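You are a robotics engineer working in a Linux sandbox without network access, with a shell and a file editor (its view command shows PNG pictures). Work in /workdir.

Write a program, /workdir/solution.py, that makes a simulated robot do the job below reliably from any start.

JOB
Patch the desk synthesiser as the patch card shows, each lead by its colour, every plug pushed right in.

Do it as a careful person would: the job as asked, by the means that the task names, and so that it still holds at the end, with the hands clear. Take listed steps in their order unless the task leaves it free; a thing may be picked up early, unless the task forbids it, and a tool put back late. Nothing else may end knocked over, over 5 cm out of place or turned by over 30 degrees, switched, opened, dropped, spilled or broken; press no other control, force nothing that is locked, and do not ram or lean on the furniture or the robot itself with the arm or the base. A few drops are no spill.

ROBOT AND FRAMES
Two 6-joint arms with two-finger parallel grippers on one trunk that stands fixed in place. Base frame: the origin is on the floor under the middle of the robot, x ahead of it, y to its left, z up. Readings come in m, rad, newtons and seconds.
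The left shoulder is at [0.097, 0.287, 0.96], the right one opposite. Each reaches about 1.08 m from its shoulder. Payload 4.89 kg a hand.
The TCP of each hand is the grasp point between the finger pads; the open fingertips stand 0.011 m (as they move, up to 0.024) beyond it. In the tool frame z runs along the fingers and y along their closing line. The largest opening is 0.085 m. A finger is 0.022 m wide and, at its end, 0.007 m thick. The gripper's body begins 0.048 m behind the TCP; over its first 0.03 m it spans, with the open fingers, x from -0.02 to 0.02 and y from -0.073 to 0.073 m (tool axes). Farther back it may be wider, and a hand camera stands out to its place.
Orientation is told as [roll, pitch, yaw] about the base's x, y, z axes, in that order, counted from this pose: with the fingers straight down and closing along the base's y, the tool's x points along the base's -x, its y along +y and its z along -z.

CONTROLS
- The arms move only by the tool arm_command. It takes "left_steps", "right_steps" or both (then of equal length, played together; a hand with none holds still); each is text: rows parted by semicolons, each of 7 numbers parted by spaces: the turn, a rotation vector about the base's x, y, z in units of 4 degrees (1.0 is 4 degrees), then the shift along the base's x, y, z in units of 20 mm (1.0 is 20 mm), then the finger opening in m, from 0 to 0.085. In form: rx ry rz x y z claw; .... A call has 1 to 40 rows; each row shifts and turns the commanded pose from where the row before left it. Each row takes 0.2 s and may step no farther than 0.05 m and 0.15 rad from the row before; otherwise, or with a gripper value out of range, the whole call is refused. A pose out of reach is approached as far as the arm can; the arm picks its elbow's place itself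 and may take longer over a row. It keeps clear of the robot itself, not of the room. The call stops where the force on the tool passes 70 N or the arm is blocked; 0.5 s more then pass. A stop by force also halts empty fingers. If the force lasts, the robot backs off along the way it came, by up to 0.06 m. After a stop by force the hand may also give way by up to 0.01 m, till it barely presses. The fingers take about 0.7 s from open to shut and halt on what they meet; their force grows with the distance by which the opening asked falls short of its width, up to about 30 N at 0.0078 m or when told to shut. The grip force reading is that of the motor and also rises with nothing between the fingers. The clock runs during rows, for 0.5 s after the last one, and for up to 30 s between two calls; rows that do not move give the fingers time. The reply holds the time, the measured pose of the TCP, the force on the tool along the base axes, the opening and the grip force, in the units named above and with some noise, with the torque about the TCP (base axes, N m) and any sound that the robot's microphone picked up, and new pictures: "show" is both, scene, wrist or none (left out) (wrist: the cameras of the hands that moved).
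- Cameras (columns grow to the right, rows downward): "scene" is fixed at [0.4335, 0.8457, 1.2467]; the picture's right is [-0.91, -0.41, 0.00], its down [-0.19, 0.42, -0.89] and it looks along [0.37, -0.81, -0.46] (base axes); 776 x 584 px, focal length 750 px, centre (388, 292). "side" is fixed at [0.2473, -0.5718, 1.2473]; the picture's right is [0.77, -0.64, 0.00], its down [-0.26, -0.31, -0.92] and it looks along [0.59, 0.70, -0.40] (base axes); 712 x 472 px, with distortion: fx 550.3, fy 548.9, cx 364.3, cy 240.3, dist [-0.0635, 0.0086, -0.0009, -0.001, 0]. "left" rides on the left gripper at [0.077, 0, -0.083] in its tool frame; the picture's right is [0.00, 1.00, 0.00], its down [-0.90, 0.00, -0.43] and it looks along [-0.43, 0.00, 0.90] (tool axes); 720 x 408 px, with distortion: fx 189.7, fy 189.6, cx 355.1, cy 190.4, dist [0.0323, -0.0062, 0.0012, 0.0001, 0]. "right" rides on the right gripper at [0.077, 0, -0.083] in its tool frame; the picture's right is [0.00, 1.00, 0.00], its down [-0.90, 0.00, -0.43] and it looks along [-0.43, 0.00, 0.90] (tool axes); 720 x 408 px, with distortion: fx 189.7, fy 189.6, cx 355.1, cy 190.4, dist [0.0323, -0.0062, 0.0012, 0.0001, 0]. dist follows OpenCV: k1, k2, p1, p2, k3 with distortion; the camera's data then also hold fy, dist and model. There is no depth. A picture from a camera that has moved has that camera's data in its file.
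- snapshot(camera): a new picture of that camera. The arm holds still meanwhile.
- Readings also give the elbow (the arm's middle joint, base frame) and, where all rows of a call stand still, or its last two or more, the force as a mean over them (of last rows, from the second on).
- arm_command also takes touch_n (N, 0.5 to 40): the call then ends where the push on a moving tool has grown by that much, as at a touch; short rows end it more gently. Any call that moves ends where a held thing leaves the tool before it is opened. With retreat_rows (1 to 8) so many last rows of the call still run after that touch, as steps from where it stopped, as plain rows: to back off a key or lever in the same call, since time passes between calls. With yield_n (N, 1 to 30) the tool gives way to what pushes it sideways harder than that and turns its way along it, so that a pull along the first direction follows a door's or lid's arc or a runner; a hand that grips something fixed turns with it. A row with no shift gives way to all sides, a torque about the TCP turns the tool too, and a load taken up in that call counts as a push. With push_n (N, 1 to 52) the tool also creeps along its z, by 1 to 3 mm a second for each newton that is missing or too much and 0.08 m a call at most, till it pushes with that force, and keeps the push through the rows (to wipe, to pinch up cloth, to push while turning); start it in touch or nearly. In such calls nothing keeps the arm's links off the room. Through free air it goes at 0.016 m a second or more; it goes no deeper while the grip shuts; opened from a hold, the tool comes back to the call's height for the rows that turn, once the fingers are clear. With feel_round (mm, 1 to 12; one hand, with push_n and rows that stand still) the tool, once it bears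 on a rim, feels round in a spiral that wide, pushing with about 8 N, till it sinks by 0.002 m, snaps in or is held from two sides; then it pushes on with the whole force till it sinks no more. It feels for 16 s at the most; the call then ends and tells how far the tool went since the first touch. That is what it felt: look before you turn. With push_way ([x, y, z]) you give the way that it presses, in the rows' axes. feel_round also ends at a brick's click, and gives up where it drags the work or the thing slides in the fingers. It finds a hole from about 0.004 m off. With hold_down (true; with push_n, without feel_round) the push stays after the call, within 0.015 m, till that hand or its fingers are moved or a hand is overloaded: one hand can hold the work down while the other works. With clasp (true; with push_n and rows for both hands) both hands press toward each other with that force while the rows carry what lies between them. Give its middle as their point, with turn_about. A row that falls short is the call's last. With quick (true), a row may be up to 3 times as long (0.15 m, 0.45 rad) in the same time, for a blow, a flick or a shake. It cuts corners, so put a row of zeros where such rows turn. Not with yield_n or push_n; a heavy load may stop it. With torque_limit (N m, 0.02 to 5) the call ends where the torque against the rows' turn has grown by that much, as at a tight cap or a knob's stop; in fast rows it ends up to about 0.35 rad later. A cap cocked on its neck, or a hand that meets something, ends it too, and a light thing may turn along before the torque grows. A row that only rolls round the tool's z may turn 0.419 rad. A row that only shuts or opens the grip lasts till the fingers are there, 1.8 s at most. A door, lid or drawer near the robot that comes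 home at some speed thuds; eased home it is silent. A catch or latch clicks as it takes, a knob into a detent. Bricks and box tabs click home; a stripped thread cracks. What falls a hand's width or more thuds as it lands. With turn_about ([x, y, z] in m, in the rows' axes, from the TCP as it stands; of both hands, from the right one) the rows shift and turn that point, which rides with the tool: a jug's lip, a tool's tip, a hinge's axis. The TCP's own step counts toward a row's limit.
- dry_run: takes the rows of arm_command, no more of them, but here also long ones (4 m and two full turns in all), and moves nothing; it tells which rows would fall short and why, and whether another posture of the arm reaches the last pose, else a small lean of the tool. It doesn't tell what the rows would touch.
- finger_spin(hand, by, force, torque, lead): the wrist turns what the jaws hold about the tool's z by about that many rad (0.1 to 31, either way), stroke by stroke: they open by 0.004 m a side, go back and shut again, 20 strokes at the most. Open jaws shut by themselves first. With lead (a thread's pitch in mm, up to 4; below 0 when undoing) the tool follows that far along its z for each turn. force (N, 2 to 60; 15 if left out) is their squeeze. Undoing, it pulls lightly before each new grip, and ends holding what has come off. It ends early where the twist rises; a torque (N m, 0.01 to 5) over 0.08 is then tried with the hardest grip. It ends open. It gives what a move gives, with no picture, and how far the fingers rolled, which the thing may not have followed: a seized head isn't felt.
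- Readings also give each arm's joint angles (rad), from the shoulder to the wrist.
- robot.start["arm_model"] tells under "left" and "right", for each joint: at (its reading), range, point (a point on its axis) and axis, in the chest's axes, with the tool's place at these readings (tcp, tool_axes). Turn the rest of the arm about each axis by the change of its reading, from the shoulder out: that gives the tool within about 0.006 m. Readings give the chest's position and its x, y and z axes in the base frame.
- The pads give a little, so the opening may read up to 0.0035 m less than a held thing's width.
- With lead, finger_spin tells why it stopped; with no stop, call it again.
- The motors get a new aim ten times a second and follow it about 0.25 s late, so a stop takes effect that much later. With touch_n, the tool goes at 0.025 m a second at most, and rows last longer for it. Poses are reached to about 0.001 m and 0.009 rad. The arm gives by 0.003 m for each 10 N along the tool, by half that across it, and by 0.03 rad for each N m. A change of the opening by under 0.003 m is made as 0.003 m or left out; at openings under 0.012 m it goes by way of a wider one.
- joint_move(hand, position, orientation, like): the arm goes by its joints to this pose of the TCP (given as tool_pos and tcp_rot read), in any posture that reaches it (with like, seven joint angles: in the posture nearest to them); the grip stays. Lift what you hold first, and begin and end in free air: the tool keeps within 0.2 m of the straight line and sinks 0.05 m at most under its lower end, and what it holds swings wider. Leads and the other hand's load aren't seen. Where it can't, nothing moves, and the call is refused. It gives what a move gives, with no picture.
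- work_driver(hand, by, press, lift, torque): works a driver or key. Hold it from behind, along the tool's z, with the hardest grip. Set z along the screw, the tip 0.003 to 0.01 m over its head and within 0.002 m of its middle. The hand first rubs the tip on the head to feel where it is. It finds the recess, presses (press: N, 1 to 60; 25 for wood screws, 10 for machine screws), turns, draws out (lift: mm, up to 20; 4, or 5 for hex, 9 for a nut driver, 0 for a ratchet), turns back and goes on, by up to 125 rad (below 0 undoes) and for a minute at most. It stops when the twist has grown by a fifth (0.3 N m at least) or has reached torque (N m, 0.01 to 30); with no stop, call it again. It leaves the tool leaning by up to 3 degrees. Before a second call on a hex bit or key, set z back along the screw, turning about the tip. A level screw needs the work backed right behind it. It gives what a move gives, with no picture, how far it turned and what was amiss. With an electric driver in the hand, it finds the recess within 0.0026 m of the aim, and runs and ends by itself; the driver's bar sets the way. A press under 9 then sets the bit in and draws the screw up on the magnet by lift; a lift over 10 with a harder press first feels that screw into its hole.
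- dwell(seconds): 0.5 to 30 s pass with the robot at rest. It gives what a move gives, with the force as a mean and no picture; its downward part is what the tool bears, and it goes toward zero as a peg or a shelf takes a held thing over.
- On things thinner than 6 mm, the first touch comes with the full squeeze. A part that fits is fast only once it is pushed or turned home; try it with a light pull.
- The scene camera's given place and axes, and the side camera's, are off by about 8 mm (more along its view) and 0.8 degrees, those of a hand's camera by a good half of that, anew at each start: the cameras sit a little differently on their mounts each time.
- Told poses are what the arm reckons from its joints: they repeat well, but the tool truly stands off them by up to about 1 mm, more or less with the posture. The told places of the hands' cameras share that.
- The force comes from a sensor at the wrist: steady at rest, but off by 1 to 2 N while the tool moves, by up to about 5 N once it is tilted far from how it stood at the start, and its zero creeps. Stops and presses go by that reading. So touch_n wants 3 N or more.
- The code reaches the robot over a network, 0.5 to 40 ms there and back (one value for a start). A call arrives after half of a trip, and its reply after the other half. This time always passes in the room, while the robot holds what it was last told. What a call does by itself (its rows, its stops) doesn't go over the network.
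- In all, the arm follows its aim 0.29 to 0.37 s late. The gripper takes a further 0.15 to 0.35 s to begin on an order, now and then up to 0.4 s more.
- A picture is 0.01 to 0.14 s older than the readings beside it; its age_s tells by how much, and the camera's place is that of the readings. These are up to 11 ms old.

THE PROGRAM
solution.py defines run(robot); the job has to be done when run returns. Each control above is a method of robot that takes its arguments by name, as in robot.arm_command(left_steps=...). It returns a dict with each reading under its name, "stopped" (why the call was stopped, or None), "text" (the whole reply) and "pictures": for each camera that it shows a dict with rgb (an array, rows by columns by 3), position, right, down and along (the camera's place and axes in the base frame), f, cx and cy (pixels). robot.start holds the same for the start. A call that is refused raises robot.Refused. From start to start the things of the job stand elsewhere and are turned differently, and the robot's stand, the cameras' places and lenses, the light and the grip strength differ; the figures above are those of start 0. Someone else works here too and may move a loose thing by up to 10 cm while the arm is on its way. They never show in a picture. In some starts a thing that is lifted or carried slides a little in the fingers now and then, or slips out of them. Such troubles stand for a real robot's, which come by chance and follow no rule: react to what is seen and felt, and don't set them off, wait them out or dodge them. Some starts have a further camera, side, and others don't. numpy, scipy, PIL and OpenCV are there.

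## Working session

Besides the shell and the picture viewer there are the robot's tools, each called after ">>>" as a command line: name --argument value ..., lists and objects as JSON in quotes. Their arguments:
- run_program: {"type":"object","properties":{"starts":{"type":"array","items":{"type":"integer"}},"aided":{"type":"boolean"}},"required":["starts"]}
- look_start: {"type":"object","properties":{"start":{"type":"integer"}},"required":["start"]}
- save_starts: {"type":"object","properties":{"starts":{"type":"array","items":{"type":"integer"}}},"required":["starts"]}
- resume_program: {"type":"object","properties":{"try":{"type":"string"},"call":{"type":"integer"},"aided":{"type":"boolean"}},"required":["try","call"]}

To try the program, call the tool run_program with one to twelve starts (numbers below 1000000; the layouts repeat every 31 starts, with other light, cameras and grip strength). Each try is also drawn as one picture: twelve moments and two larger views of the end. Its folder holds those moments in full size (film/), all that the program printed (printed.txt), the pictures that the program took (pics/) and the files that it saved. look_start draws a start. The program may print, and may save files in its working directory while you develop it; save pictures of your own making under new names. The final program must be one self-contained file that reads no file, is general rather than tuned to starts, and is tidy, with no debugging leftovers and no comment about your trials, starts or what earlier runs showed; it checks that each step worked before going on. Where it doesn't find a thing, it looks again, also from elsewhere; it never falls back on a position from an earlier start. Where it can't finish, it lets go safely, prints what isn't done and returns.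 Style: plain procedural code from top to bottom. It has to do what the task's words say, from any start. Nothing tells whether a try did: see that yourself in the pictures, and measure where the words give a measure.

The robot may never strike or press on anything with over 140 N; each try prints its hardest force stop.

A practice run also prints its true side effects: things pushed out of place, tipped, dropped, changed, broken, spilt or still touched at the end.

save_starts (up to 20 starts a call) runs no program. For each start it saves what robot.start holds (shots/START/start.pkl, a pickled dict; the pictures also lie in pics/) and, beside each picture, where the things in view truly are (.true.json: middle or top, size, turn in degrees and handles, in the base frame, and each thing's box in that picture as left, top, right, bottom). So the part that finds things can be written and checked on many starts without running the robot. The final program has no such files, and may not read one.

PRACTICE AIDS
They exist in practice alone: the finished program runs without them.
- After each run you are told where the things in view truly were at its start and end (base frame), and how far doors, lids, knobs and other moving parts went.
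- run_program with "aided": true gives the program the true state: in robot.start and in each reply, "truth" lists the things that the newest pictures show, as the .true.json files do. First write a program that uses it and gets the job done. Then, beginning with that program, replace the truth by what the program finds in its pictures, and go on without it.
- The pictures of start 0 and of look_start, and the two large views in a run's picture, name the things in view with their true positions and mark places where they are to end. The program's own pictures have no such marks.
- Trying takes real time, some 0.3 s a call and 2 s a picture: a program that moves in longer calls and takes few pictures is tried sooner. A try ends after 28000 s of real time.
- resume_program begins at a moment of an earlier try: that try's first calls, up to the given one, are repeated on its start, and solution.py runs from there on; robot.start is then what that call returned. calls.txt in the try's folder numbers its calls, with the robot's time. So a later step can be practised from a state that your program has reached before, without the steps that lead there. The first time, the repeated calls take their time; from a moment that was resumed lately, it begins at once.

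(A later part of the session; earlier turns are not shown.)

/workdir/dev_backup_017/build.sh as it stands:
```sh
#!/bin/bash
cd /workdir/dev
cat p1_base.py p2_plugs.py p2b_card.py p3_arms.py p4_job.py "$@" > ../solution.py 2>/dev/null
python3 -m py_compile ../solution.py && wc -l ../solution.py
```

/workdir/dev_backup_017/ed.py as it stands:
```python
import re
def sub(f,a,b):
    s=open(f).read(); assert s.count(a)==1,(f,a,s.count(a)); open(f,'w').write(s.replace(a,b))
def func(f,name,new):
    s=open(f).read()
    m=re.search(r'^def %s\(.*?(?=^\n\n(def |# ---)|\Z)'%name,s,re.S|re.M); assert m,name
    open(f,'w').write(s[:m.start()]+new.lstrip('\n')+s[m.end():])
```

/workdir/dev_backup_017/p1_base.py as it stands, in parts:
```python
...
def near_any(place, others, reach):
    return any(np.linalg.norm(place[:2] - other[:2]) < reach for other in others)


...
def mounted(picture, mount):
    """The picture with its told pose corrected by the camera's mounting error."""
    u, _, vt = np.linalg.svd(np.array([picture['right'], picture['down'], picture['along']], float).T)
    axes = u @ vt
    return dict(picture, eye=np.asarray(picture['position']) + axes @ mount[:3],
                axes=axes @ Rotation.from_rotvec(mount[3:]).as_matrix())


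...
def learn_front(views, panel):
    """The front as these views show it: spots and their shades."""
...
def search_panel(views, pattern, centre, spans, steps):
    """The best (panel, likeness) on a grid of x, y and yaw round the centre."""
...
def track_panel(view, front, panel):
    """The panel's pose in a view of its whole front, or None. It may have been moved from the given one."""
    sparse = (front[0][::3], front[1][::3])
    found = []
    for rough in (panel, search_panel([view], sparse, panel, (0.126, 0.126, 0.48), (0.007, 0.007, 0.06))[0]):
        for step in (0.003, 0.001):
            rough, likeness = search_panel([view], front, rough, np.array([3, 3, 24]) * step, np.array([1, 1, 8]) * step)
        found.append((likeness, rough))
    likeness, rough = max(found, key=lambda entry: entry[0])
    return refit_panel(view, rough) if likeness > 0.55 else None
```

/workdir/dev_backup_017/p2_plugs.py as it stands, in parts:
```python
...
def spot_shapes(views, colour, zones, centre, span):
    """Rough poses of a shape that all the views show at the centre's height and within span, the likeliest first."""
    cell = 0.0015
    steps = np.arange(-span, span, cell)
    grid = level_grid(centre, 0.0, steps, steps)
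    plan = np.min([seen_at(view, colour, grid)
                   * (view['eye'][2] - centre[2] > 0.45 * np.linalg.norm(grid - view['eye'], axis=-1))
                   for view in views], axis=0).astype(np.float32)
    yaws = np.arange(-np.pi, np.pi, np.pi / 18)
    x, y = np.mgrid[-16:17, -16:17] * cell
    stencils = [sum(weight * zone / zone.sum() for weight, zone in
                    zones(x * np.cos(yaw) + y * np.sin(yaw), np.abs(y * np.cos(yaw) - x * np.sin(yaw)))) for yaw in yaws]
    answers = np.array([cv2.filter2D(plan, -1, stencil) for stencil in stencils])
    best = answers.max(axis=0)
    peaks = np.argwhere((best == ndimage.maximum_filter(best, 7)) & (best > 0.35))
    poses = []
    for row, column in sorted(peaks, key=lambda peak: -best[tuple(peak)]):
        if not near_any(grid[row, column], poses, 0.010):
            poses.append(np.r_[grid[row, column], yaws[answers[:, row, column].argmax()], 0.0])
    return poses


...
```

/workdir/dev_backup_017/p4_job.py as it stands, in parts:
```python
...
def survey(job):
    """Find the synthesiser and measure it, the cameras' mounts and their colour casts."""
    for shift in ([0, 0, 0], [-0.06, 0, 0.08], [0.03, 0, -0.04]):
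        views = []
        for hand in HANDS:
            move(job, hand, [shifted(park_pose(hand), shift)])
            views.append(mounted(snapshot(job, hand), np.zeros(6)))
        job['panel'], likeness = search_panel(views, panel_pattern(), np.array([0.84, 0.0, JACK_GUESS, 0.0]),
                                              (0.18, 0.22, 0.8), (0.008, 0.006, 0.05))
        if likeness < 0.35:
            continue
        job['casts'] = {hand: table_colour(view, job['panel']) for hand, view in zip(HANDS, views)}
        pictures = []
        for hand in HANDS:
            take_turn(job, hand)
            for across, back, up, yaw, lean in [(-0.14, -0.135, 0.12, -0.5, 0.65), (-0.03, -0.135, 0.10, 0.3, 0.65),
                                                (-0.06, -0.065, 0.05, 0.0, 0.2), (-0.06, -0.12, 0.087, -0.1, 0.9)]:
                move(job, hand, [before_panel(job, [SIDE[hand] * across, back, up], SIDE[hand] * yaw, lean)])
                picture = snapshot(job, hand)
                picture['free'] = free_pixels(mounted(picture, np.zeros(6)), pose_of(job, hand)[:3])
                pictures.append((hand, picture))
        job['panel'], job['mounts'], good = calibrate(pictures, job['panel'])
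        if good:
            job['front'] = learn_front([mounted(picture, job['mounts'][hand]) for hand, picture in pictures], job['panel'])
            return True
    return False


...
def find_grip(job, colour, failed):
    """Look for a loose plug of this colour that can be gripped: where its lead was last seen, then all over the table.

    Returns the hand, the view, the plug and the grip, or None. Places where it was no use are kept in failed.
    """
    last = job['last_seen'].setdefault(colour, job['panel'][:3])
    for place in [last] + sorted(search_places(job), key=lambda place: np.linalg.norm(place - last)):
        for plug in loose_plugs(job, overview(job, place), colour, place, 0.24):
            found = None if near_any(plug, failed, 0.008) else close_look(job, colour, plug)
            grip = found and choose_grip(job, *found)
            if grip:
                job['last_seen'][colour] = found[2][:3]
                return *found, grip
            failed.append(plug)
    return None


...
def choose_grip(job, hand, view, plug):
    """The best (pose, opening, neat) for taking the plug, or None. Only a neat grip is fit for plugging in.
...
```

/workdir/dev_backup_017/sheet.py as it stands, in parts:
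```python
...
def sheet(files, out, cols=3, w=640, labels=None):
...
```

```bash
cd /workdir/dev; awk '/> patch_jack red 9/{c++} c==1' ../runs/017_start63/trace.txt | grep -v "loose_plugs\|overview\|update_panel\|check_jacks" | head -90 | cut -c1-200
```

```text
  > patch_jack red 9 call 476 t 981.2 real 1565
       # view 110
    > close_look red [0.8230 0.0887 0.7455 -0.2827 0.0000] call 478 t 984.0 real 1569
       # view 111
    < close_look (left, <d>, [0.8398 0.0852 0.7455 -0.1256 0.0000])
    > choose_grip left <d> [0.8398 0.0852 0.7455 -0.1256 0.0000] call 480 t 988.2 real 1573
    < choose_grip ([0.8249 0.0871 0.7526 -0.1256 0.5800 0.2800], 0.0180, False)
    > pick left [0.8398 0.0852 0.7455 -0.1256 0.0000] [0.8249 0.0871 0.7526 -0.1256 0.5800 0.2800] 0.0180 call 480 t 988.2 real 1573
       . l 26 P [-82.7 -64.6   8.3] [-7.4 33.5 16.2] F [2.7, 1.9, 0.4] w 0.0185  
      > feel_floor left [0.8249 0.0871 0.7526 -0.1256 0.5800 0.2800] 0.7400 [0.5727 0.1607 -0.8039] call 481 t 994.7 real 1577
         . l 7 P [-89.8 -55.2  -7.3] [-7.1 32.9 15.9] F [-0.7, 1.7, 0.5] w 0.0185 stopped in row 7 (left hand): the force on the tool changed by as much 
      < feel_floor 0.7600
    < pick None
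         # view 112
       # view 113
       # view 114
       # view 115
       # view 116
       # view 117
       # view 118
       # view 119
       # view 120
       # view 121
    > tug_lead red ([0.8398 0.0852 0.7455 -0.1256 0.0000], [0.8395 0.0851 0.7455 -0.1253 0.0000], [0.8395 0.0854 0.7455 -0.1364 0.0000], [0.8370 0.0866 0.7455 -0.1194 0.0000]) call 507 t 1037.7 real 1
         # view 122
         # view 123
      > pick left [0.7478 0.1102 0.7455 -0.6981 0.0500 0.0000] [0.7478 0.1102 0.7455 -0.6981 0.0500 0.0000] 0.0180 call 512 t 1045.5 real 1637
         . l 19 P [-100.2 -123.    10.4] [-40.2   2.8  -0.4] F [0.0, 1.1, 0.0] w 0.0185  
        > feel_floor left [0.7478 0.1102 0.7455 -0.6981 0.0500 0.0000] 0.7400 [0.0383 -0.0321 -0.9988] call 513 t 1050.2 real 1640
           . l 19 P [-100.5 -121.3  -34.4] [-39.8   2.5   0.3] F [0.1, 0.7, 1.3] w 0.0185 stopped in row 14 (left hand): the force on the tool changed by as muc 
        < feel_floor 0.7421
         . l 1 P [-100.5 -121.4  -34.2] [-39.8   2.6   0.3] F [0.1, 0.9, 0.6] w 0.0185  
         . l 3 P [-100.5 -121.4  -34.1] [-39.8   2.6   0.3] F [0.2, 0.9, -0.1] w 0.0  
      < pick None
       . l 3 P [-100.5 -121.4  -34.1] [-39.8   2.6   0.3] F [0.2, 1.0, -0.2] w 0.0178  
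       . l 3 P [-100.9 -122.   -11.6] [-39.8   2.6   0.3] F [0.3, 0.8, -0.8] w 0.0178  
    < tug_lead left
         # view 124
       # view 125
       # view 126
    > close_look red [0.8434 0.1021 0.7455 -0.3145 0.0000] call 525 t 1068.7 real 1687
       # view 127
    < close_look (left, <d>, [0.8381 0.0824 0.7455 -0.2619 0.0000])
    > choose_grip left <d> [0.8381 0.0824 0.7455 -0.2619 0.0000] call 527 t 1071.2 real 1690
    < choose_grip ([0.8236 0.0863 0.7526 -0.2619 0.5800 0.2800], 0.0180, False)
    > pick left [0.8381 0.0824 0.7455 -0.2619 0.0000] [0.8236 0.0863 0.7526 -0.2619 0.5800 0.2800] 0.0180 call 527 t 1071.2 real 1690
       . l 24 P [-85.1 -66.4   8.8] [-15.2  33.1  15.9] F [2.4, 1.5, 0.8] w 0.0178  
      > feel_floor left [0.8236 0.0863 0.7526 -0.2619 0.5800 0.2800] 0.7400 [0.5892 0.0814 -0.8039] call 528 t 1077.2 real 1694
         . l 7 P [-91.5 -52.9 -10. ] [-15.1  33.2  15.9] F [0.9, 0.8, 2.8] w 0.0185 stopped in row 7 (left hand): the force on the tool changed by as much 
      < feel_floor 0.7574
    < pick None
         # view 128
       # view 129
       # view 130
    > close_look red [0.8427 0.1019 0.7455 -0.3155 0.0000] call 537 t 1088.6 real 1720
       # view 131
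    < close_look (left, <d>, [0.8386 0.0820 0.7455 -0.2347 0.0000])
    > choose_grip left <d> [0.8386 0.0820 0.7455 -0.2347 0.0000] call 539 t 1091.1 real 1723
    < choose_grip ([0.8240 0.0855 0.7485 -0.2347 0.5800 0.0000], 0.0180, False)
    > pick left [0.8386 0.0820 0.7455 -0.2347 0.0000] [0.8240 0.0855 0.7485 -0.2347 0.5800 0.0000] 0.0180 call 539 t 1091.1 real 1723
       . l 23 P [-94.2 -64.7   6.8] [-13.5  33.4  -0.1] F [2.5, 1.1, 0.2] w 0.0178  
      > feel_floor left [0.8240 0.0855 0.7485 -0.2347 0.5800 0.0000] 0.7400 [0.5330 -0.1275 -0.8365] call 540 t 1096.9 real 1728
         . l 7 P [-95.  -54.1 -10.6] [-13.5  33.4  -0.1] F [0.0, 2.3, 1.6] w 0.0185 stopped in row 7 (left hand): the force on the tool changed by as much 
      < feel_floor 0.7608
    < pick None
         # view 132
       # view 133
       # view 134
    > close_look red [0.8430 0.1012 0.7455 -0.3206 0.0000] call 549 t 1108.0 real 1756
       # view 135
    < close_look (left, <d>, [0.8381 0.0819 0.7455 -0.2332 0.0000])
    > choose_grip left <d> [0.8381 0.0819 0.7455 -0.2332 0.0000] call 551 t 1110.5 real 1759
    < choose_grip ([0.8235 0.0854 0.7526 -0.2332 0.5800 0.2800], 0.0180, False)
    > pick left [0.8381 0.0819 0.7455 -0.2332 0.0000] [0.8235 0.0854 0.7526 -0.2332 0.5800 0.2800] 0.0180 call 551 t 1110.5 real 1759
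       . l 24 P [-83.7 -65.8   8.2] [-13.3  33.2  15.9] F [2.7, 1.7, 0.9] w 0.0178  
      > feel_floor left [0.8235 0.0854 0.7526 -0.2332 0.5800 0.2800] 0.7400 [0.5866 0.0982 -0.8039] call 552 t 1116.5 real 1763
         . l 19 P [-91.8 -47.8 -17.4] [-13.3  33.2  15.9] F [0.7, 1.5, 3.1] w 0.0185 stopped in row 5 (left hand): the force on the tool changed by as much 
      < feel_floor 0.7500
    < pick None
         # view 136
       # view 137
       # view 138
    > close_look red [0.8443 0.1014 0.7455 -0.3066 0.0000] call 562 t 1129.8 real 1801
       # view 139
    < close_look (left, <d>, [0.8387 0.0819 0.7455 -0.2410 0.0000])
    > choose_grip left <d> [0.8387 0.0819 0.7455 -0.2410 0.0000] call 564 t 1132.3 real 1804
    < choose_grip ([0.8241 0.0855 0.7485 -0.2410 0.5800 0.0000], 0.0180, False)
    > pick left [0.8387 0.0819 0.7455 -0.2410 0.0000] [0.8241 0.0855 0.7485 -0.2410 0.5800 0.0000] 0.0180 call 564 t 1132.3 real 1804
       . l 23 P [-94.5 -65.5   7. ] [-13.9  33.    0.1] F [2.1, 1.4, 0.4] w 0.0178  
      > feel_floor left [0.8241 0.0855 0.7485 -0.2410 0.5800 0.0000] 0.7400 [0.5322 -0.1308 -0.8365] call 565 t 1138.2 real 1808
```

```bash
cd /workdir/dev; python3 - <<'E'
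exec(open('ed.py').read())
sub('p1_base.py',"""            rough, likeness = search_panel([view], front, rough, np.array([3, 3, 24]) * step, np.array([1, 1, 8]) * step)
""","""            steps = np.array([1, 1, 8]) * step
            rough, likeness = search_panel([view], front, rough, 3 * steps, steps)
""")
sub('p2_plugs.py',"""    stencils = [sum(weight * zone / zone.sum() for weight, zone in
                    zones(x * np.cos(yaw) + y * np.sin(yaw), np.abs(y * np.cos(yaw) - x * np.sin(yaw)))) for yaw in yaws]
""","""    stencils = [sum(weight * zone / zone.sum() for weight, zone in zones(x * cos + y * sin, np.abs(y * cos - x * sin)))
                for cos, sin in zip(np.cos(yaws), np.sin(yaws))]
""")
sub('p4_job.py',"""            job['front'] = learn_front([mounted(picture, job['mounts'][hand]) for hand, picture in pictures], job['panel'])
""","""            views = [mounted(picture, job['mounts'][hand]) for hand, picture in pictures]
            job['front'] = learn_front(views, job['panel'])
""")
sub('p4_job.py',"""            grip = found and choose_grip(job, *found)
""","""            grip = found and not near_any(found[2], failed, 0.002) and choose_grip(job, *found)
""")
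E
./build.sh; awk 'length>120 {print FILENAME": "FNR": "length}' ../solution.py; grep -n "#" ../solution.py; grep -n -i "open(\|pickle\|truth\|start" ../solution.py | grep -v "start\b.*pose\|, start\|start\[" | head -20
rm -rf ../dev_backup_018; cp -r ../dev ../dev_backup_018
```

```text
1352 ../solution.py
18:# The synthesiser, measured from its middle jack: to the right, into the case, upward.
31:# The patch card, measured along its face from the middle of its lower edge.
39:# A plug is x, y, z of its barrel's middle, its yaw and its pitch. Lengths run from there toward the pin.
51:# A hand's pose is x, y, z of its pinch point (near the fingertips), its yaw, lean and roll.
70:# ---------------------------------------------------------------- geometry
110:# ---------------------------------------------------------------- cameras
156:# ---------------------------------------------------------------- the panel
288:# ---------------------------------------------------------------- plugs and cables
449:# ---------------------------------------------------------------- the patch card
528:# ---------------------------------------------------------------- the arms
722:# ---------------------------------------------------------------- the survey
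796:# ---------------------------------------------------------------- finding a plug
880:# ---------------------------------------------------------------- taking a plug
1039:# ---------------------------------------------------------------- plugging in
1300:# ---------------------------------------------------------------- the job
627:    for start, end in zip(stops, stops[1:]):
628:        step = end - start
630:        poses += list(np.linspace(start, end, int(np.ceil(count)) + 1)[1:])
684:    stops = [start, goal]
689:            tops = [at_height(job, pose, max(height, pose[2] - table_height(job))) for pose in (start, goal)]
690:            stops = [start] + tops + [goal]
813:        for start in (plug, np.r_[plug[:3] - 0.009 * heading(plug[3]), plug[3] + np.pi, 0.0]):
1002:        start, back = shifted(start, 0.005 * UP - (back + 0.085) * heading(job['panel'][3])), -0.085
1011:    if move(job, hand, [start] + route, stride=0.02, **guard) and guard:
1332:    job = {'robot': robot, 'now': robot.start, 'claw': {hand: OPENING for hand in HANDS}, 'heard': set(),
```

>>> run_program --starts '[200,201,202,203,204,205,206,207,208,209,210,211]'

```text
start 200: the program ran to its end; ended at 758 s after 374 calls; force stops 0; side effects: none; picture: runs/018_start200/film.png
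truly, at the start (base frame, m): yellow patch lead middle [0.787, 0.325, 0.747]; yellow patch plug middle [0.916, 0.346, 0.75], turned -88.0 degrees; yellow patch plug middle [0.918, 0.315, 0.75], turned -88.0 degrees; green patch lead middle [0.736, -0.311, 0.747]; green patch plug middle [0.868, -0.307, 0.75], turned -95.0 degrees; green patch plug middle [0.865, -0.338, 0.75], turned -95.0 degrees; red patch lead middle [0.784, 0.387, 0.747]; red patch plug middle [0.914, 0.408, 0.75], turned -88.0 degrees; red patch plug middle [0.915, 0.377, 0.75], turned -88.0 degrees; blue patch lead middle [0.789, 0.263, 0.747]; blue patch plug middle [0.919, 0.284, 0.75], turned -88.0 degrees; blue patch plug middle [0.92, 0.253, 0.75], turned -88.0 degrees; white patch lead middle [0.743, -0.227, 0.747]; white patch plug middle [0.875, -0.223, 0.75], turned -95.0 degrees; white patch plug middle [0.872, -0.254, 0.75], turned -95.0 degrees; right lead tray middle [0.766, -0.272, 0.745], turned -95.0 degrees
truly, at the end (base frame, m): yellow patch lead middle [0.721, 0.066, 0.759]; yellow patch plug middle [0.837, 0.111, 0.78], turned -84.0 degrees; yellow patch plug middle [0.844, 0.03, 0.78], turned -87.0 degrees; green patch lead middle [0.728, 0.071, 0.767]; green patch plug middle [0.832, 0.164, 0.78], turned 96.0 degrees; green patch plug middle [0.847, 0.003, 0.78], turned -85.0 degrees; red patch lead middle [0.746, 0.023, 0.766]; red patch plug middle [0.833, 0.137, 0.78], turned -84.0 degrees; red patch plug middle [0.855, -0.077, 0.78], turned 100.0 degrees; blue patch lead middle [0.747, -0.021, 0.76]; blue patch plug middle [0.839, 0.084, 0.78], turned -84.0 degrees; blue patch plug middle [0.857, -0.104, 0.78], turned -85.0 degrees; white patch lead middle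 [0.724, 0.014, 0.761]; white patch plug middle [0.842, 0.057, 0.78], turned 100.0 degrees; white patch plug middle [0.849, -0.024, 0.78], turned -85.0 degrees; right lead tray middle [0.766, -0.272, 0.745], turned -95.0 degrees

start 201: the program ran to its end; ended at 801 s after 378 calls; force stops 0; side effects: none; picture: runs/018_start201/film.png
truly, at the start (base frame, m): yellow patch lead middle [0.837, 0.374, 0.747]; yellow patch plug middle [0.968, 0.382, 0.75], turned -93.0 degrees; yellow patch plug middle [0.966, 0.351, 0.75], turned -93.0 degrees; green patch lead middle [0.797, -0.302, 0.747]; green patch plug middle [0.925, -0.272, 0.75], turned -83.0 degrees; green patch plug middle [0.929, -0.302, 0.75], turned -83.0 degrees; red patch lead middle [0.84, 0.436, 0.747]; red patch plug middle [0.971, 0.444, 0.75], turned -93.0 degrees; red patch plug middle [0.969, 0.413, 0.75], turned -93.0 degrees; blue patch lead middle [0.833, 0.312, 0.747]; blue patch plug middle [0.964, 0.32, 0.75], turned -93.0 degrees; blue patch plug middle [0.963, 0.29, 0.75], turned -93.0 degrees; white patch lead middle [0.787, -0.219, 0.747]; white patch plug middle [0.915, -0.188, 0.75], turned -83.0 degrees; white patch plug middle [0.919, -0.219, 0.75], turned -83.0 degrees; empty can middle [0.41, -0.61, 0.957], turned 180.0 degrees
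truly, at the end (base frame, m): yellow patch lead middle [0.744, 0.079, 0.761]; yellow patch plug middle [0.853, 0.134, 0.78], turned -79.0 degrees; yellow patch plug middle [0.868, 0.054, 0.78], turned -79.0 degrees; green patch lead middle [0.748, 0.082, 0.767]; green patch plug middle [0.843, 0.187, 0.78], turned 102.0 degrees; green patch plug middle [0.873, 0.028, 0.78], turned -80.0 degrees; red patch lead middle [0.78, 0.043, 0.77]; red patch plug middle [0.848, 0.16, 0.78], turned -79.0 degrees; red patch plug middle [0.888, -0.052, 0.78], turned 100.0 degrees; blue patch lead middle [0.773, -0.005, 0.761]; blue patch plug middle [0.858, 0.107, 0.78], turned -79.0 degrees; blue patch plug middle [0.893, -0.078, 0.78], turned -79.0 degrees; white patch lead middle [0.749, 0.029, 0.759]; white patch plug middle [0.863, 0.081, 0.78], turned -79.0 degrees; white patch plug middle [0.878, 0.001, 0.78], turned -80.0 degrees; empty can middle [0.495, -0.61, 0.957], turned 180.0 degrees

start 202: the program ran to its end; ended at 791 s after 373 calls; force stops 0; side effects: none; picture: runs/018_start202/film.png
truly, at the start (base frame, m): yellow patch lead middle [0.77, 0.325, 0.747]; yellow patch plug middle [0.9, 0.342, 0.75], turned -89.0 degrees; yellow patch plug middle [0.901, 0.311, 0.75], turned -89.0 degrees; green patch lead middle [0.747, -0.33, 0.747]; green patch plug middle [0.877, -0.308, 0.75], turned -87.0 degrees; green patch plug middle [0.878, -0.339, 0.75], turned -87.0 degrees; red patch lead middle [0.769, 0.387, 0.747]; red patch plug middle [0.899, 0.404, 0.75], turned -89.0 degrees; red patch plug middle [0.9, 0.373, 0.75], turned -89.0 degrees; blue patch lead middle [0.771, 0.263, 0.747]; blue patch plug middle [0.901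, 0.28, 0.75], turned -89.0 degrees; blue patch plug middle [0.902, 0.249, 0.75], turned -89.0 degrees; white patch lead middle [0.743, -0.247, 0.747]; white patch plug middle [0.872, -0.224, 0.75], turned -87.0 degrees; white patch plug middle [0.874, -0.255, 0.75], turned -87.0 degrees; left lead tray middle [0.797, 0.325, 0.745], turned -89.0 degrees
truly, at the end (base frame, m): yellow patch lead middle [0.672, 0.084, 0.76]; yellow patch plug middle [0.797, 0.112, 0.78], turned -94.0 degrees; yellow patch plug middle [0.79, 0.031, 0.78], turned -95.0 degrees; green patch lead middle [0.684, 0.086, 0.768]; green patch plug middle [0.801, 0.165, 0.78], turned 92.0 degrees; green patch plug middle [0.788, 0.004, 0.78], turned -95.0 degrees; red patch lead middle [0.691, 0.042, 0.771]; red patch plug middle [0.799, 0.139, 0.78], turned -94.0 degrees; red patch plug middle [0.781, -0.077, 0.78], turned 84.0 degrees; blue patch lead middle [0.687, 0.003, 0.76]; blue patch plug middle [0.795, 0.085, 0.78], turned -94.0 degrees; blue patch plug middle [0.779, -0.103, 0.78], turned -95.0 degrees; white patch lead middle [0.667, 0.025, 0.766]; white patch plug middle [0.791, 0.058, 0.78], turned -96.0 degrees; white patch plug middle [0.786, -0.023, 0.78], turned -95.0 degrees; right lead tray middle [0.771, -0.287, 0.745], turned -87.0 degrees

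start 203: the program ran to its end; ended at 802 s after 384 calls; force stops 0; side effects: none; picture: runs/018_start203/film.png
truly, at the start (base frame, m): yellow patch lead middle [0.763, 0.279, 0.747]; yellow patch plug middle [0.894, 0.276, 0.75], turned -98.0 degrees; yellow patch plug middle [0.89, 0.245, 0.75], turned -98.0 degrees; green patch lead middle [0.745, -0.404, 0.747]; green patch plug middle [0.872, -0.371, 0.75], turned -82.0 degrees; green patch plug middle [0.876, -0.402, 0.75], turned -82.0 degrees; red patch lead middle [0.772, 0.341, 0.747]; red patch plug middle [0.903, 0.338, 0.75], turned -98.0 degrees; red patch plug middle [0.898, 0.307, 0.75], turned -98.0 degrees; blue patch lead middle [0.754, 0.218, 0.747]; blue patch plug middle [0.885, 0.215, 0.75], turned -98.0 degrees; blue patch plug middle [0.881, 0.184, 0.75], turned -98.0 degrees; white patch lead middle [0.733, -0.321, 0.747]; white patch plug middle [0.86, -0.288, 0.75], turned -82.0 degrees; white patch plug middle [0.864, -0.318, 0.75], turned -82.0 degrees
truly, at the end (base frame, m): yellow patch lead middle [0.732, 0.036, 0.761]; yellow patch plug middle [0.857, 0.051, 0.78], turned -99.0 degrees; yellow patch plug middle [0.843, -0.029, 0.78], turned 79.0 degrees; green patch lead middle [0.74, 0.042, 0.768]; green patch plug middle [0.866, 0.104, 0.78], turned -100.0 degrees; green patch plug middle [0.838, -0.055, 0.78], turned -100.0 degrees; red patch lead middle [0.748, -0.011, 0.769]; red patch plug middle [0.861, 0.077, 0.78], turned -99.0 degrees; red patch plug middle [0.825, -0.135, 0.78], turned -100.0 degrees; blue patch lead middle [0.739, -0.05, 0.76]; blue patch plug middle [0.853, 0.024, 0.78], turned -99.0 degrees; blue patch plug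 middle [0.821, -0.162, 0.78], turned -100.0 degrees; white patch lead middle [0.724, -0.014, 0.757]; white patch plug middle [0.848, -0.003, 0.78], turned -99.0 degrees; white patch plug middle [0.834, -0.082, 0.78], turned -100.0 degrees; right lead tray middle [0.765, -0.359, 0.745], turned -82.0 degrees

start 204: the program ran to its end; ended at 1857 s after 1024 calls; force stops 0; side effects: none; picture: runs/018_start204/film.png
truly, at the start (base frame, m): yellow patch lead middle [0.781, 0.315, 0.747]; yellow patch plug middle [0.911, 0.332, 0.75], turned -90.0 degrees; yellow patch plug middle [0.912, 0.301, 0.75], turned -90.0 degrees; green patch lead middle [0.763, -0.33, 0.747]; green patch plug middle [0.894, -0.323, 0.75], turned -93.0 degrees; green patch plug middle [0.892, -0.354, 0.75], turned -93.0 degrees; red patch lead middle [0.781, 0.377, 0.747]; red patch plug middle [0.911, 0.394, 0.75], turned -90.0 degrees; red patch plug middle [0.911, 0.363, 0.75], turned -90.0 degrees; blue patch lead middle [0.782, 0.253, 0.747]; blue patch plug middle [0.912, 0.27, 0.75], turned -90.0 degrees; blue patch plug middle [0.912, 0.239, 0.75], turned -90.0 degrees; white patch lead middle [0.768, -0.246, 0.747]; white patch plug middle [0.899, -0.239, 0.75], turned -93.0 degrees; white patch plug middle [0.897, -0.27, 0.75], turned -93.0 degrees; left lead tray middle [0.808, 0.315, 0.745], turned -90.0 degrees
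truly, at the end (base frame, m): yellow patch lead middle [0.709, 0.049, 0.758]; yellow patch plug middle [0.834, 0.018, 0.78], turned -81.0 degrees; yellow patch plug middle [0.823, 0.098, 0.78], turned -81.0 degrees; green patch lead middle [0.717, 0.053, 0.766]; green patch plug middle [0.815, 0.151, 0.78], turned 99.0 degrees; green patch plug middle [0.838, -0.009, 0.78], turned -82.0 degrees; red patch lead middle [0.744, 0.002, 0.769]; red patch plug middle [0.818, 0.125, 0.78], turned -81.0 degrees; red patch plug middle [0.851, -0.089, 0.78], turned -82.0 degrees; blue patch lead middle [0.736, -0.037, 0.761]; blue patch plug middle [0.826, 0.071, 0.78], turned -81.0 degrees; blue patch plug middle [0.856, -0.115, 0.78], turned 97.0 degrees; white patch lead middle [0.754, -0.155, 0.761]; white patch plug middle [0.894, -0.225, 0.751], turned 78.0 degrees; white patch plug middle [0.843, -0.035, 0.78], turned -81.0 degrees; right lead tray middle [0.792, -0.29, 0.745], turned -93.0 degrees
Not done: the white lead is not pushed home in ECHO OUT.

start 205: the program ran to its end; ended at 775 s after 375 calls; force stops 0; side effects: none; picture: runs/018_start205/film.png
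truly, at the start (base frame, m): yellow patch lead middle [0.751, 0.316, 0.747]; yellow patch plug middle [0.881, 0.333, 0.75], turned -89.0 degrees; yellow patch plug middle [0.882, 0.302, 0.75], turned -89.0 degrees; green patch lead middle [0.749, -0.33, 0.747]; green patch plug middle [0.879, -0.312, 0.75], turned -89.0 degrees; green patch plug middle [0.88, -0.343, 0.75], turned -89.0 degrees; red patch lead middle [0.751, 0.378, 0.747]; red patch plug middle [0.881, 0.395, 0.75], turned -89.0 degrees; red patch plug middle [0.881, 0.364, 0.75], turned -89.0 degrees; blue patch lead middle [0.752, 0.254, 0.747]; blue patch plug middle [0.882, 0.271, 0.75], turned -89.0 degrees; blue patch plug middle [0.883, 0.24, 0.75], turned -89.0 degrees; white patch lead middle [0.747, -0.246, 0.747]; white patch plug middle [0.878, -0.228, 0.75], turned -89.0 degrees; white patch plug middle [0.878, -0.259, 0.75], turned -89.0 degrees; right lead tray middle [0.775, -0.288, 0.745], turned -89.0 degrees
truly, at the end (base frame, m): yellow patch lead middle [0.714, 0.044, 0.762]; yellow patch plug middle [0.827, 0.092, 0.78], turned -92.0 degrees; yellow patch plug middle [0.824, 0.011, 0.78], turned -94.0 degrees; green patch lead middle [0.723, 0.055, 0.768]; green patch plug middle [0.829, 0.146, 0.78], turned 92.0 degrees; green patch plug middle [0.823, -0.016, 0.78], turned -92.0 degrees; red patch lead middle [0.72, 0.015, 0.776]; red patch plug middle [0.828, 0.119, 0.78], turned -92.0 degrees; red patch plug middle [0.819, -0.097, 0.78], turned 86.0 degrees; blue patch lead middle [0.725, -0.02, 0.756]; blue patch plug middle [0.826, 0.065, 0.78], turned -92.0 degrees; blue patch plug middle [0.819, -0.124, 0.78], turned -93.0 degrees; white patch lead middle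 [0.702, 0.005, 0.76]; white patch plug middle [0.824, 0.038, 0.78], turned -92.0 degrees; white patch plug middle [0.822, -0.043, 0.78], turned -92.0 degrees; right lead tray middle [0.775, -0.288, 0.745], turned -89.0 degrees

start 206: the program ran to its end; ended at 825 s after 393 calls; force stops 0; side effects: none; picture: runs/018_start206/film.png
truly, at the start (base frame, m): yellow patch lead middle [0.81, 0.374, 0.747]; yellow patch plug middle [0.94, 0.39, 0.75], turned -90.0 degrees; yellow patch plug middle [0.94, 0.359, 0.75], turned -90.0 degrees; green patch lead middle [0.746, -0.258, 0.747]; green patch plug middle [0.877, -0.251, 0.75], turned -94.0 degrees; green patch plug middle [0.875, -0.282, 0.75], turned -94.0 degrees; red patch lead middle [0.81, 0.436, 0.747]; red patch plug middle [0.94, 0.452, 0.75], turned -90.0 degrees; red patch plug middle [0.94, 0.421, 0.75], turned -90.0 degrees; blue patch lead middle [0.81, 0.312, 0.747]; blue patch plug middle [0.94, 0.328, 0.75], turned -90.0 degrees; blue patch plug middle [0.941, 0.297, 0.75], turned -90.0 degrees; white patch lead middle [0.751, -0.174, 0.747]; white patch plug middle [0.883, -0.168, 0.75], turned -94.0 degrees; white patch plug middle [0.881, -0.199, 0.75], turned -94.0 degrees; left lead tray middle [0.836, 0.374, 0.745], turned -90.0 degrees
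truly, at the end (base frame, m): yellow patch lead middle [0.697, 0.116, 0.763]; yellow patch plug middle [0.81, 0.153, 0.78], turned -86.0 degrees; yellow patch plug middle [0.815, 0.073, 0.78], turned -86.0 degrees; green patch lead middle [0.698, 0.113, 0.772]; green patch plug middle [0.805, 0.207, 0.78], turned 95.0 degrees; green patch plug middle [0.818, 0.046, 0.78], turned -86.0 degrees; red patch lead middle [0.716, 0.066, 0.768]; red patch plug middle [0.808, 0.18, 0.78], turned -86.0 degrees; red patch plug middle [0.823, -0.035, 0.78], turned 97.0 degrees; blue patch lead middle [0.717, 0.026, 0.76]; blue patch plug middle [0.812, 0.126, 0.78], turned -85.0 degrees; blue patch plug middle [0.826, -0.062, 0.78], turned -86.0 degrees; white patch lead middle [0.696, 0.05, 0.762]; white patch plug middle [0.814, 0.1, 0.78], turned 95.0 degrees; white patch plug middle [0.82, 0.019, 0.78], turned -86.0 degrees; empty can middle [0.445, -0.61, 0.957], turned 180.0 degrees

start 207: the program ran to its end; ended at 803 s after 375 calls; force stops 0; side effects: none; picture: runs/018_start207/film.png
truly, at the start (base frame, m): yellow patch lead middle [0.795, 0.374, 0.747]; yellow patch plug middle [0.922, 0.341, 0.75], turned -112.0 degrees; yellow patch plug middle [0.91, 0.312, 0.75], turned -112.0 degrees; green patch lead middle [0.746, -0.333, 0.747]; green patch plug middle [0.876, -0.31, 0.75], turned -87.0 degrees; green patch plug middle [0.878, -0.341, 0.75], turned -87.0 degrees; red patch lead middle [0.818, 0.432, 0.747]; red patch plug middle [0.945, 0.398, 0.75], turned -112.0 degrees; red patch plug middle [0.933, 0.369, 0.75], turned -112.0 degrees; blue patch lead middle [0.772, 0.317, 0.747]; blue patch plug middle [0.899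, 0.283, 0.75], turned -112.0 degrees; blue patch plug middle [0.888, 0.254, 0.75], turned -112.0 degrees; white patch lead middle [0.741, -0.249, 0.747]; white patch plug middle [0.871, -0.226, 0.75], turned -87.0 degrees; white patch plug middle [0.873, -0.257, 0.75], turned -87.0 degrees; left lead tray middle [0.82, 0.365, 0.745], turned -112.0 degrees
truly, at the end (base frame, m): yellow patch lead middle [0.682, 0.095, 0.759]; yellow patch plug middle [0.81, 0.12, 0.78], turned -101.0 degrees; yellow patch plug middle [0.794, 0.04, 0.78], turned -102.0 degrees; green patch lead middle [0.693, 0.112, 0.767]; green patch plug middle [0.821, 0.173, 0.78], turned -101.0 degrees; green patch plug middle [0.788, 0.014, 0.78], turned -102.0 degrees; red patch lead middle [0.696, 0.059, 0.768]; red patch plug middle [0.815, 0.146, 0.78], turned -101.0 degrees; red patch plug middle [0.773, -0.066, 0.78], turned 79.0 degrees; blue patch lead middle [0.688, 0.025, 0.759]; blue patch plug middle [0.805, 0.093, 0.78], turned -101.0 degrees; blue patch plug middle [0.766, -0.092, 0.78], turned -102.0 degrees; white patch lead middle [0.672, 0.048, 0.764]; white patch plug middle [0.799, 0.067, 0.78], turned -105.0 degrees; white patch plug middle [0.784, -0.012, 0.78], turned -102.0 degrees; right lead tray middle [0.77, -0.29, 0.745], turned -87.0 degrees

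start 208: the program ran to its end; ended at 807 s after 390 calls; force stops 0; side effects: none; picture: runs/018_start208/film.png
truly, at the start (base frame, m): yellow patch lead middle [0.785, 0.373, 0.747]; yellow patch plug middle [0.916, 0.381, 0.75], turned -93.0 degrees; yellow patch plug middle [0.914, 0.35, 0.75], turned -93.0 degrees; green patch lead middle [0.748, -0.28, 0.747]; green patch plug middle [0.877, -0.256, 0.75], turned -86.0 degrees; green patch plug middle [0.879, -0.287, 0.75], turned -86.0 degrees; red patch lead middle [0.789, 0.435, 0.747]; red patch plug middle [0.92, 0.443, 0.75], turned -93.0 degrees; red patch plug middle [0.918, 0.411, 0.75], turned -93.0 degrees; blue patch lead middle [0.781, 0.311, 0.747]; blue patch plug middle [0.912, 0.319, 0.75], turned -93.0 degrees; blue patch plug middle [0.911, 0.288, 0.75], turned -93.0 degrees; white patch lead middle [0.742, -0.196, 0.747]; white patch plug middle [0.871, -0.172, 0.75], turned -86.0 degrees; white patch plug middle [0.873, -0.203, 0.75], turned -86.0 degrees; right lead tray middle [0.771, -0.237, 0.745], turned -86.0 degrees
truly, at the end (base frame, m): yellow patch lead middle [0.7, 0.051, 0.758]; yellow patch plug middle [0.806, 0.121, 0.78], turned -76.0 degrees; yellow patch plug middle [0.824, 0.042, 0.78], turned -76.0 degrees; green patch lead middle [0.705, 0.064, 0.769]; green patch plug middle [0.793, 0.173, 0.78], turned 105.0 degrees; green patch plug middle [0.831, 0.016, 0.78], turned -76.0 degrees; red patch lead middle [0.731, 0.02, 0.767]; red patch plug middle [0.799, 0.147, 0.78], turned -76.0 degrees; red patch plug middle [0.85, -0.063, 0.78], turned -77.0 degrees; blue patch lead middle [0.733, -0.022, 0.762]; blue patch plug middle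 [0.812, 0.094, 0.78], turned -76.0 degrees; blue patch plug middle [0.857, -0.089, 0.78], turned -76.0 degrees; white patch lead middle [0.709, 0.002, 0.759]; white patch plug middle [0.818, 0.068, 0.78], turned -76.0 degrees; white patch plug middle [0.837, -0.01, 0.78], turned -77.0 degrees; empty can middle [0.445, -0.61, 0.957], turned 180.0 degrees

start 209: the program ran to its end; ended at 818 s after 393 calls; force stops 0; side effects: none; picture: runs/018_start209/film.png
truly, at the start (base frame, m): yellow patch lead middle [0.78, 0.308, 0.747]; yellow patch plug middle [0.91, 0.328, 0.75], turned -88.0 degrees; yellow patch plug middle [0.911, 0.297, 0.75], turned -88.0 degrees; green patch lead middle [0.754, -0.338, 0.747]; green patch plug middle [0.879, -0.299, 0.75], turned -79.0 degrees; green patch plug middle [0.885, -0.33, 0.75], turned -79.0 degrees; red patch lead middle [0.778, 0.37, 0.747]; red patch plug middle [0.908, 0.39, 0.75], turned -88.0 degrees; red patch plug middle [0.909, 0.359, 0.75], turned -88.0 degrees; blue patch lead middle [0.782, 0.247, 0.747]; blue patch plug middle [0.912, 0.266, 0.75], turned -88.0 degrees; blue patch plug middle [0.913, 0.235, 0.75], turned -88.0 degrees; white patch lead middle [0.738, -0.256, 0.747]; white patch plug middle [0.864, -0.216, 0.75], turned -79.0 degrees; white patch plug middle [0.869, -0.247, 0.75], turned -79.0 degrees; right lead tray middle [0.772, -0.292, 0.745], turned -79.0 degrees
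truly, at the end (base frame, m): yellow patch lead middle [0.703, -0.024, 0.759]; yellow patch plug middle [0.797, 0.059, 0.78], turned -64.0 degrees; yellow patch plug middle [0.83, -0.014, 0.78], turned -64.0 degrees; green patch lead middle [0.708, -0.014, 0.763]; green patch plug middle [0.773, 0.108, 0.78], turned -64.0 degrees; green patch plug middle [0.843, -0.038, 0.78], turned -65.0 degrees; red patch lead middle [0.743, -0.054, 0.765]; red patch plug middle [0.784, 0.083, 0.78], turned -64.0 degrees; red patch plug middle [0.878, -0.111, 0.78], turned -65.0 degrees; blue patch lead middle [0.767, -0.095, 0.764]; blue patch plug middle [0.808, 0.035, 0.78], turned -64.0 degrees; blue patch plug middle [0.89, -0.135, 0.78], turned -59.0 degrees; white patch lead middle [0.723, -0.066, 0.757]; white patch plug middle [0.819, 0.011, 0.78], turned -64.0 degrees; white patch plug middle [0.854, -0.063, 0.78], turned -65.0 degrees; right lead tray middle [0.772, -0.292, 0.745], turned -79.0 degrees

start 210: the program ran to its end; ended at 774 s after 369 calls; force stops 0; side effects: none; picture: runs/018_start210/film.png
truly, at the start (base frame, m): yellow patch lead middle [0.855, 0.301, 0.747]; yellow patch plug middle [0.985, 0.292, 0.75], turned -101.0 degrees; yellow patch plug middle [0.98, 0.261, 0.75], turned -101.0 degrees; green patch lead middle [0.81, -0.382, 0.747]; green patch plug middle [0.941, -0.371, 0.75], turned -92.0 degrees; green patch plug middle [0.94, -0.402, 0.75], turned -92.0 degrees; red patch lead middle [0.866, 0.362, 0.747]; red patch plug middle [0.997, 0.353, 0.75], turned -101.0 degrees; red patch plug middle [0.991, 0.322, 0.75], turned -101.0 degrees; blue patch lead middle [0.843, 0.24, 0.747]; blue patch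 plug middle [0.974, 0.231, 0.75], turned -101.0 degrees; blue patch plug middle [0.968, 0.201, 0.75], turned -101.0 degrees; white patch lead middle [0.813, -0.298, 0.747]; white patch plug middle [0.944, -0.287, 0.75], turned -92.0 degrees; white patch plug middle [0.943, -0.318, 0.75], turned -92.0 degrees
truly, at the end (base frame, m): yellow patch lead middle [0.723, 0.019, 0.76]; yellow patch plug middle [0.846, -0.022, 0.78], turned -85.0 degrees; yellow patch plug middle [0.838, 0.058, 0.78], turned -85.0 degrees; green patch lead middle [0.733, 0.012, 0.768]; green patch plug middle [0.834, 0.112, 0.78], turned 96.0 degrees; green patch plug middle [0.848, -0.049, 0.78], turned -85.0 degrees; red patch lead middle [0.737, -0.027, 0.77]; red patch plug middle [0.855, -0.13, 0.78], turned -85.0 degrees; red patch plug middle [0.836, 0.085, 0.78], turned -85.0 degrees; blue patch lead middle [0.746, -0.069, 0.76]; blue patch plug middle [0.841, 0.031, 0.78], turned -85.0 degrees; blue patch plug middle [0.857, -0.157, 0.78], turned -85.0 degrees; white patch lead middle [0.726, -0.054, 0.767]; white patch plug middle [0.843, 0.005, 0.78], turned 96.0 degrees; white patch plug middle [0.85, -0.076, 0.78], turned -85.0 degrees; right lead tray middle [0.838, -0.341, 0.745], turned -92.0 degrees

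start 211: the program ran to its end; ended at 787 s after 375 calls; force stops 0; side effects: none; picture: runs/018_start211/film.png
truly, at the start (base frame, m): yellow patch lead middle [0.763, 0.368, 0.747]; yellow patch plug middle [0.892, 0.388, 0.75], turned -88.0 degrees; yellow patch plug middle [0.894, 0.357, 0.75], turned -88.0 degrees; green patch lead middle [0.757, -0.285, 0.747]; green patch plug middle [0.886, -0.262, 0.75], turned -87.0 degrees; green patch plug middle [0.888, -0.293, 0.75], turned -87.0 degrees; red patch lead middle [0.761, 0.43, 0.747]; red patch plug middle [0.89, 0.45, 0.75], turned -88.0 degrees; red patch plug middle [0.891, 0.419, 0.75], turned -88.0 degrees; blue patch lead middle [0.765, 0.306, 0.747]; white patch lead middle [0.752, -0.201, 0.747]; white patch plug middle [0.881, -0.179, 0.75], turned -87.0 degrees; white patch plug middle [0.883, -0.21, 0.75], turned -87.0 degrees; white player clock key middle [0.445, 0.81, 0.786], slid to -0.0 (shut 0.0, open 0.003); clock reset key middle [0.5, 0.81, 0.783], slid to -0.0 (shut 0.0, open 0.003); black player clock key middle [0.555, 0.81, 0.786], slid to -0.0 (shut 0.0, open 0.003)
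truly, at the end (base frame, m): yellow patch lead middle [0.69, 0.081, 0.765]; yellow patch plug middle [0.799, 0.144, 0.78], turned -78.0 degrees; yellow patch plug middle [0.816, 0.065, 0.78], turned 100.0 degrees; green patch lead middle [0.695, 0.095, 0.771]; green patch plug middle [0.79, 0.197, 0.78], turned 102.0 degrees; green patch plug middle [0.822, 0.039, 0.78], turned -79.0 degrees; red patch lead middle [0.717, 0.046, 0.773]; red patch plug middle [0.795, 0.171, 0.78], turned -78.0 degrees; red patch plug middle [0.837, -0.041, 0.78], turned -79.0 degrees; blue patch lead middle [0.721, 0.006, 0.762]; blue patch plug middle [0.806, 0.118, 0.78], turned -78.0 degrees; blue patch plug middle [0.843, -0.067, 0.78], turned -78.0 degrees; white patch lead middle [0.696, 0.034, 0.765]; white patch plug middle [0.809, 0.091, 0.78], turned 104.0 degrees; white patch plug middle [0.827, 0.012, 0.78], turned -79.0 degrees; empty can middle [0.445, -0.61, 0.957], turned 180.0 degrees
truly, parts that move: white player clock key slides from 0 (shut) to 3 (open) mm: -0 at the start, -0 to -0 on the way, -0 at the end; clock reset key slides from 0 (shut) to 3 (open) mm: -0 at the start, -0 to -0 on the way, -0 at the end; black player clock key slides from 0 (shut) to 3 (open) mm: -0 at the start, -0 to -0 on the way, -0 at the end
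```

View /workdir/runs/018_start204/film.png

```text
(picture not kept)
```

```bash
cd /workdir/runs/018_start204; ls; ls pics | wc -l; ls pics | head -120 | tr '\n' ' '; sed -n 1,3p calls.txt | cut -c1-300; cat printed.txt; cd /workdir/dev
```

```text
calls.txt
film
film.png
pics
printed.txt
solution.py
664
000_left.json 000_left.png 000_right.json 000_right.png 000_scene.json 000_scene.png 000_side.json 000_side.png 002_left.json 002_left.png 005_right.json 005_right.png 008_left.json 008_left.png 010_left.json 010_left.png 013_left.json 013_left.png 015_left.json 015_left.png 019_right.json 019_right.png 022_right.json 022_right.png 024_right.json 024_right.png 026_right.json 026_right.png 029_right.json 029_right.png 032_right.json 032_right.png 036_left.json 036_left.png 038_left.json 038_left.png 041_left.json 041_left.png 050_left.json 050_left.png 057_left.json 057_left.png 060_left.json 060_left.png 074_left.json 074_left.png 076_left.json 076_left.png 079_left.json 079_left.png 095_left.json 095_left.png 097_left.json 097_left.png 099_left.json 099_left.png 1001_right.json 1001_right.png 1003_right.json 1003_right.png 1005_right.json 1005_right.png 1008_left.json 1008_left.png 1010_left.json 1010_left.png 1012_left.json 1012_left.png 1014_left.json 1014_left.png 1017_right.json 1017_right.png 1019_right.json 1019_right.png 1026_right.json 1026_right.png 1028_right.json 1028_right.png 1030_right.json 1030_right.png 1032_right.json 1032_right.png 1034_right.json 1034_right.png 1036_right.json 1036_right.png 1039_left.json 1039_left.png 1041_left.json 1041_left.png 1043_left.json 1043_left.png 1046_left.json 1046_left.png 1049_right.json 1049_right.png 1051_right.json 1051_right.png 1058_right.json 1058_right.png 1060_right.json 1060_right.png 1062_right.json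 1062_right.png 1064_right.json 1064_right.png 1066_right.json 1066_right.png 1068_right.json 1068_right.png 1071_left.json 1071_left.png 1073_left.json 1073_left.png 1075_left.json 1075_left.png 1077_left.json 1077_left.png 1080_right.json 1080_right.png 1 3.3 s arm_command
2 3.3 s snapshot
3 6.4 s arm_command
Not done: the white lead is not pushed home in ECHO OUT.
```

```bash
cd /workdir/runs/018_start204; sed -n 135,260p calls.txt | awk '{printf "%s:%s:%s ", $1,$2,substr($4,1,4)}'; echo; ls pics/*.png | sed 's/pics\///; s/.png//' | sort -n | awk -F_ '$1>140 && $1<330' | tr '\n' ' '; cat pics/1001_right.json; cat /workdir/dev/sheet.py
```

```text
135:274.2:snap 136:279.4:arm_ 137:279.4:snap 138:280.8:arm_ 139:283.6:arm_ 140:285.5:arm_ 141:287.1:arm_ 142:288.2:arm_ 143:289.9:arm_ 144:291.1:arm_ 145:293.8:arm_ 146:295.3:arm_ 147:298.8:arm_ 148:301.0:arm_ 149:301.0:snap 150:304.0:arm_ 151:304.0:snap 152:308.9:arm_ 153:309.0:snap 154:310.7:arm_ 155:312.8:arm_ 156:315.1:arm_ 157:316.8:arm_ 158:318.1:arm_ 159:320.7:arm_ 160:320.7:snap 161:323.3:arm_ 162:323.3:snap 163:325.5:arm_ 164:325.6:snap 165:327.9:arm_ 166:327.9:snap 167:331.0:arm_ 168:331.0:snap 169:334.1:arm_ 170:334.1:snap 171:337.2:arm_ 172:341.0:arm_ 173:341.1:snap 174:344.0:arm_ 175:344.0:snap 176:345.9:arm_ 177:346.0:snap 178:349.0:arm_ 179:349.0:snap 180:351.3:arm_ 181:355.2:arm_ 182:355.2:snap 183:356.9:arm_ 184:356.9:snap 185:361.2:arm_ 186:363.3:arm_ 187:365.7:arm_ 188:367.0:arm_ 189:368.2:arm_ 190:371.1:arm_ 191:371.1:snap 192:373.7:arm_ 193:373.7:snap 194:375.9:arm_ 195:375.9:snap 196:378.1:arm_ 197:378.2:snap 198:381.3:arm_ 199:381.3:snap 200:384.3:arm_ 201:384.3:snap 202:387.4:arm_ 203:391.3:arm_ 204:391.3:snap 205:394.2:arm_ 206:394.3:snap 207:396.2:arm_ 208:396.2:snap 209:399.1:arm_ 210:399.1:snap 211:401.4:arm_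 212:405.3:arm_ 213:405.3:snap 214:407.0:arm_ 215:407.0:snap 216:411.3:arm_ 217:413.4:arm_ 218:415.9:arm_ 219:417.1:arm_ 220:418.4:arm_ 221:421.2:arm_ 222:421.3:snap 223:423.8:arm_ 224:423.8:snap 225:426.1:arm_ 226:426.1:snap 227:428.4:arm_ 228:428.4:snap 229:431.5:arm_ 230:431.5:snap 231:434.5:arm_ 232:434.5:snap 233:437.6:arm_ 234:441.4:arm_ 235:441.5:snap 236:444.4:arm_ 237:444.5:snap 238:446.4:arm_ 239:446.4:snap 240:449.3:arm_ 241:449.3:snap 242:451.6:arm_ 243:455.5:arm_ 244:455.5:snap 245:457.9:arm_ 246:457.9:snap 247:462.4:arm_ 248:464.5:arm_ 249:467.0:arm_ 250:468.2:arm_ 251:469.5:arm_ 252:473.2:arm_ 253:473.3:snap 254:475.8:arm_ 255:475.8:snap 256:478.1:arm_ 257:478.1:snap 258:480.5:arm_ 259:480.5:snap 260:483.7:arm_ 
146_left 150_right 152_right 160_right 166_right 168_right 181_right 184_right 186_right 194_right 196_right 198_right 200_right 202_right 204_right 208_left 210_left 212_left 214_left 217_right 219_right 227_right 229_right 231_right 233_right 236_right 238_right 241_left 243_left 245_left 247_left 251_right 253_right 260_right 263_right 265_right 267_right 269_right 271_right 274_left 276_left 279_left 281_left 284_right 286_right 294_right 296_right 298_right 300_right 302_right 304_right 307_left 309_left 312_left 314_left 317_right 319_right 326_right 329_right {"position": [0.8912, -0.2812, 0.9865], "right": [0.0044, 1.0, 0.0009], "down": [0.734, -0.0038, 0.6792], "along": [0.6792, -0.0023, -0.7341], "f": 189.7, "cx": 355.1, "cy": 190.4, "fy": 189.6, "dist": [0.0323, -0.0062, 0.0012, 0.0001, 0], "model": "radial", "age_s": 0.033}import sys, cv2, numpy as np
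def sheet(files, out, cols=3, w=640, labels=None):
    ims=[]
    for i,f in enumerate(files):
        im=cv2.imread(f) if isinstance(f,str) else f
        if im is None: im=np.zeros((100,100,3),np.uint8)
        im=cv2.resize(im,(w,int(im.shape[0]*w/im.shape[1])),interpolation=cv2.INTER_AREA if w<im.shape[1] else cv2.INTER_CUBIC)
        if labels: cv2.putText(im,str(labels[i]),(5,22),0,0.7,(0,255,0),2)
        ims.append(im)
    h=max(i.shape[0] for i in ims)
    rows=(len(ims)+cols-1)//cols
    S=np.zeros((rows*h,cols*w,3),np.uint8)
    for k,im in enumerate(ims):
        S[(k//cols)*h:(k//cols)*h+im.shape[0],(k%cols)*w:(k%cols+1)*w]=im
    cv2.imwrite(out,S)
```

```bash
cd /workdir/dev; python3 - <<'E'
import cv2
from sheet import sheet
ids=['181_right','184_right','186_right','194_right','217_right','219_right']
ims=[cv2.imread(f'/workdir/runs/018_start204/pics/{i}.png')[::-1,::-1].copy() for i in ids]
sheet(ims,'/workdir/view/a.png',cols=2,w=720,labels=ids)
E
```

```text
(no output)
```

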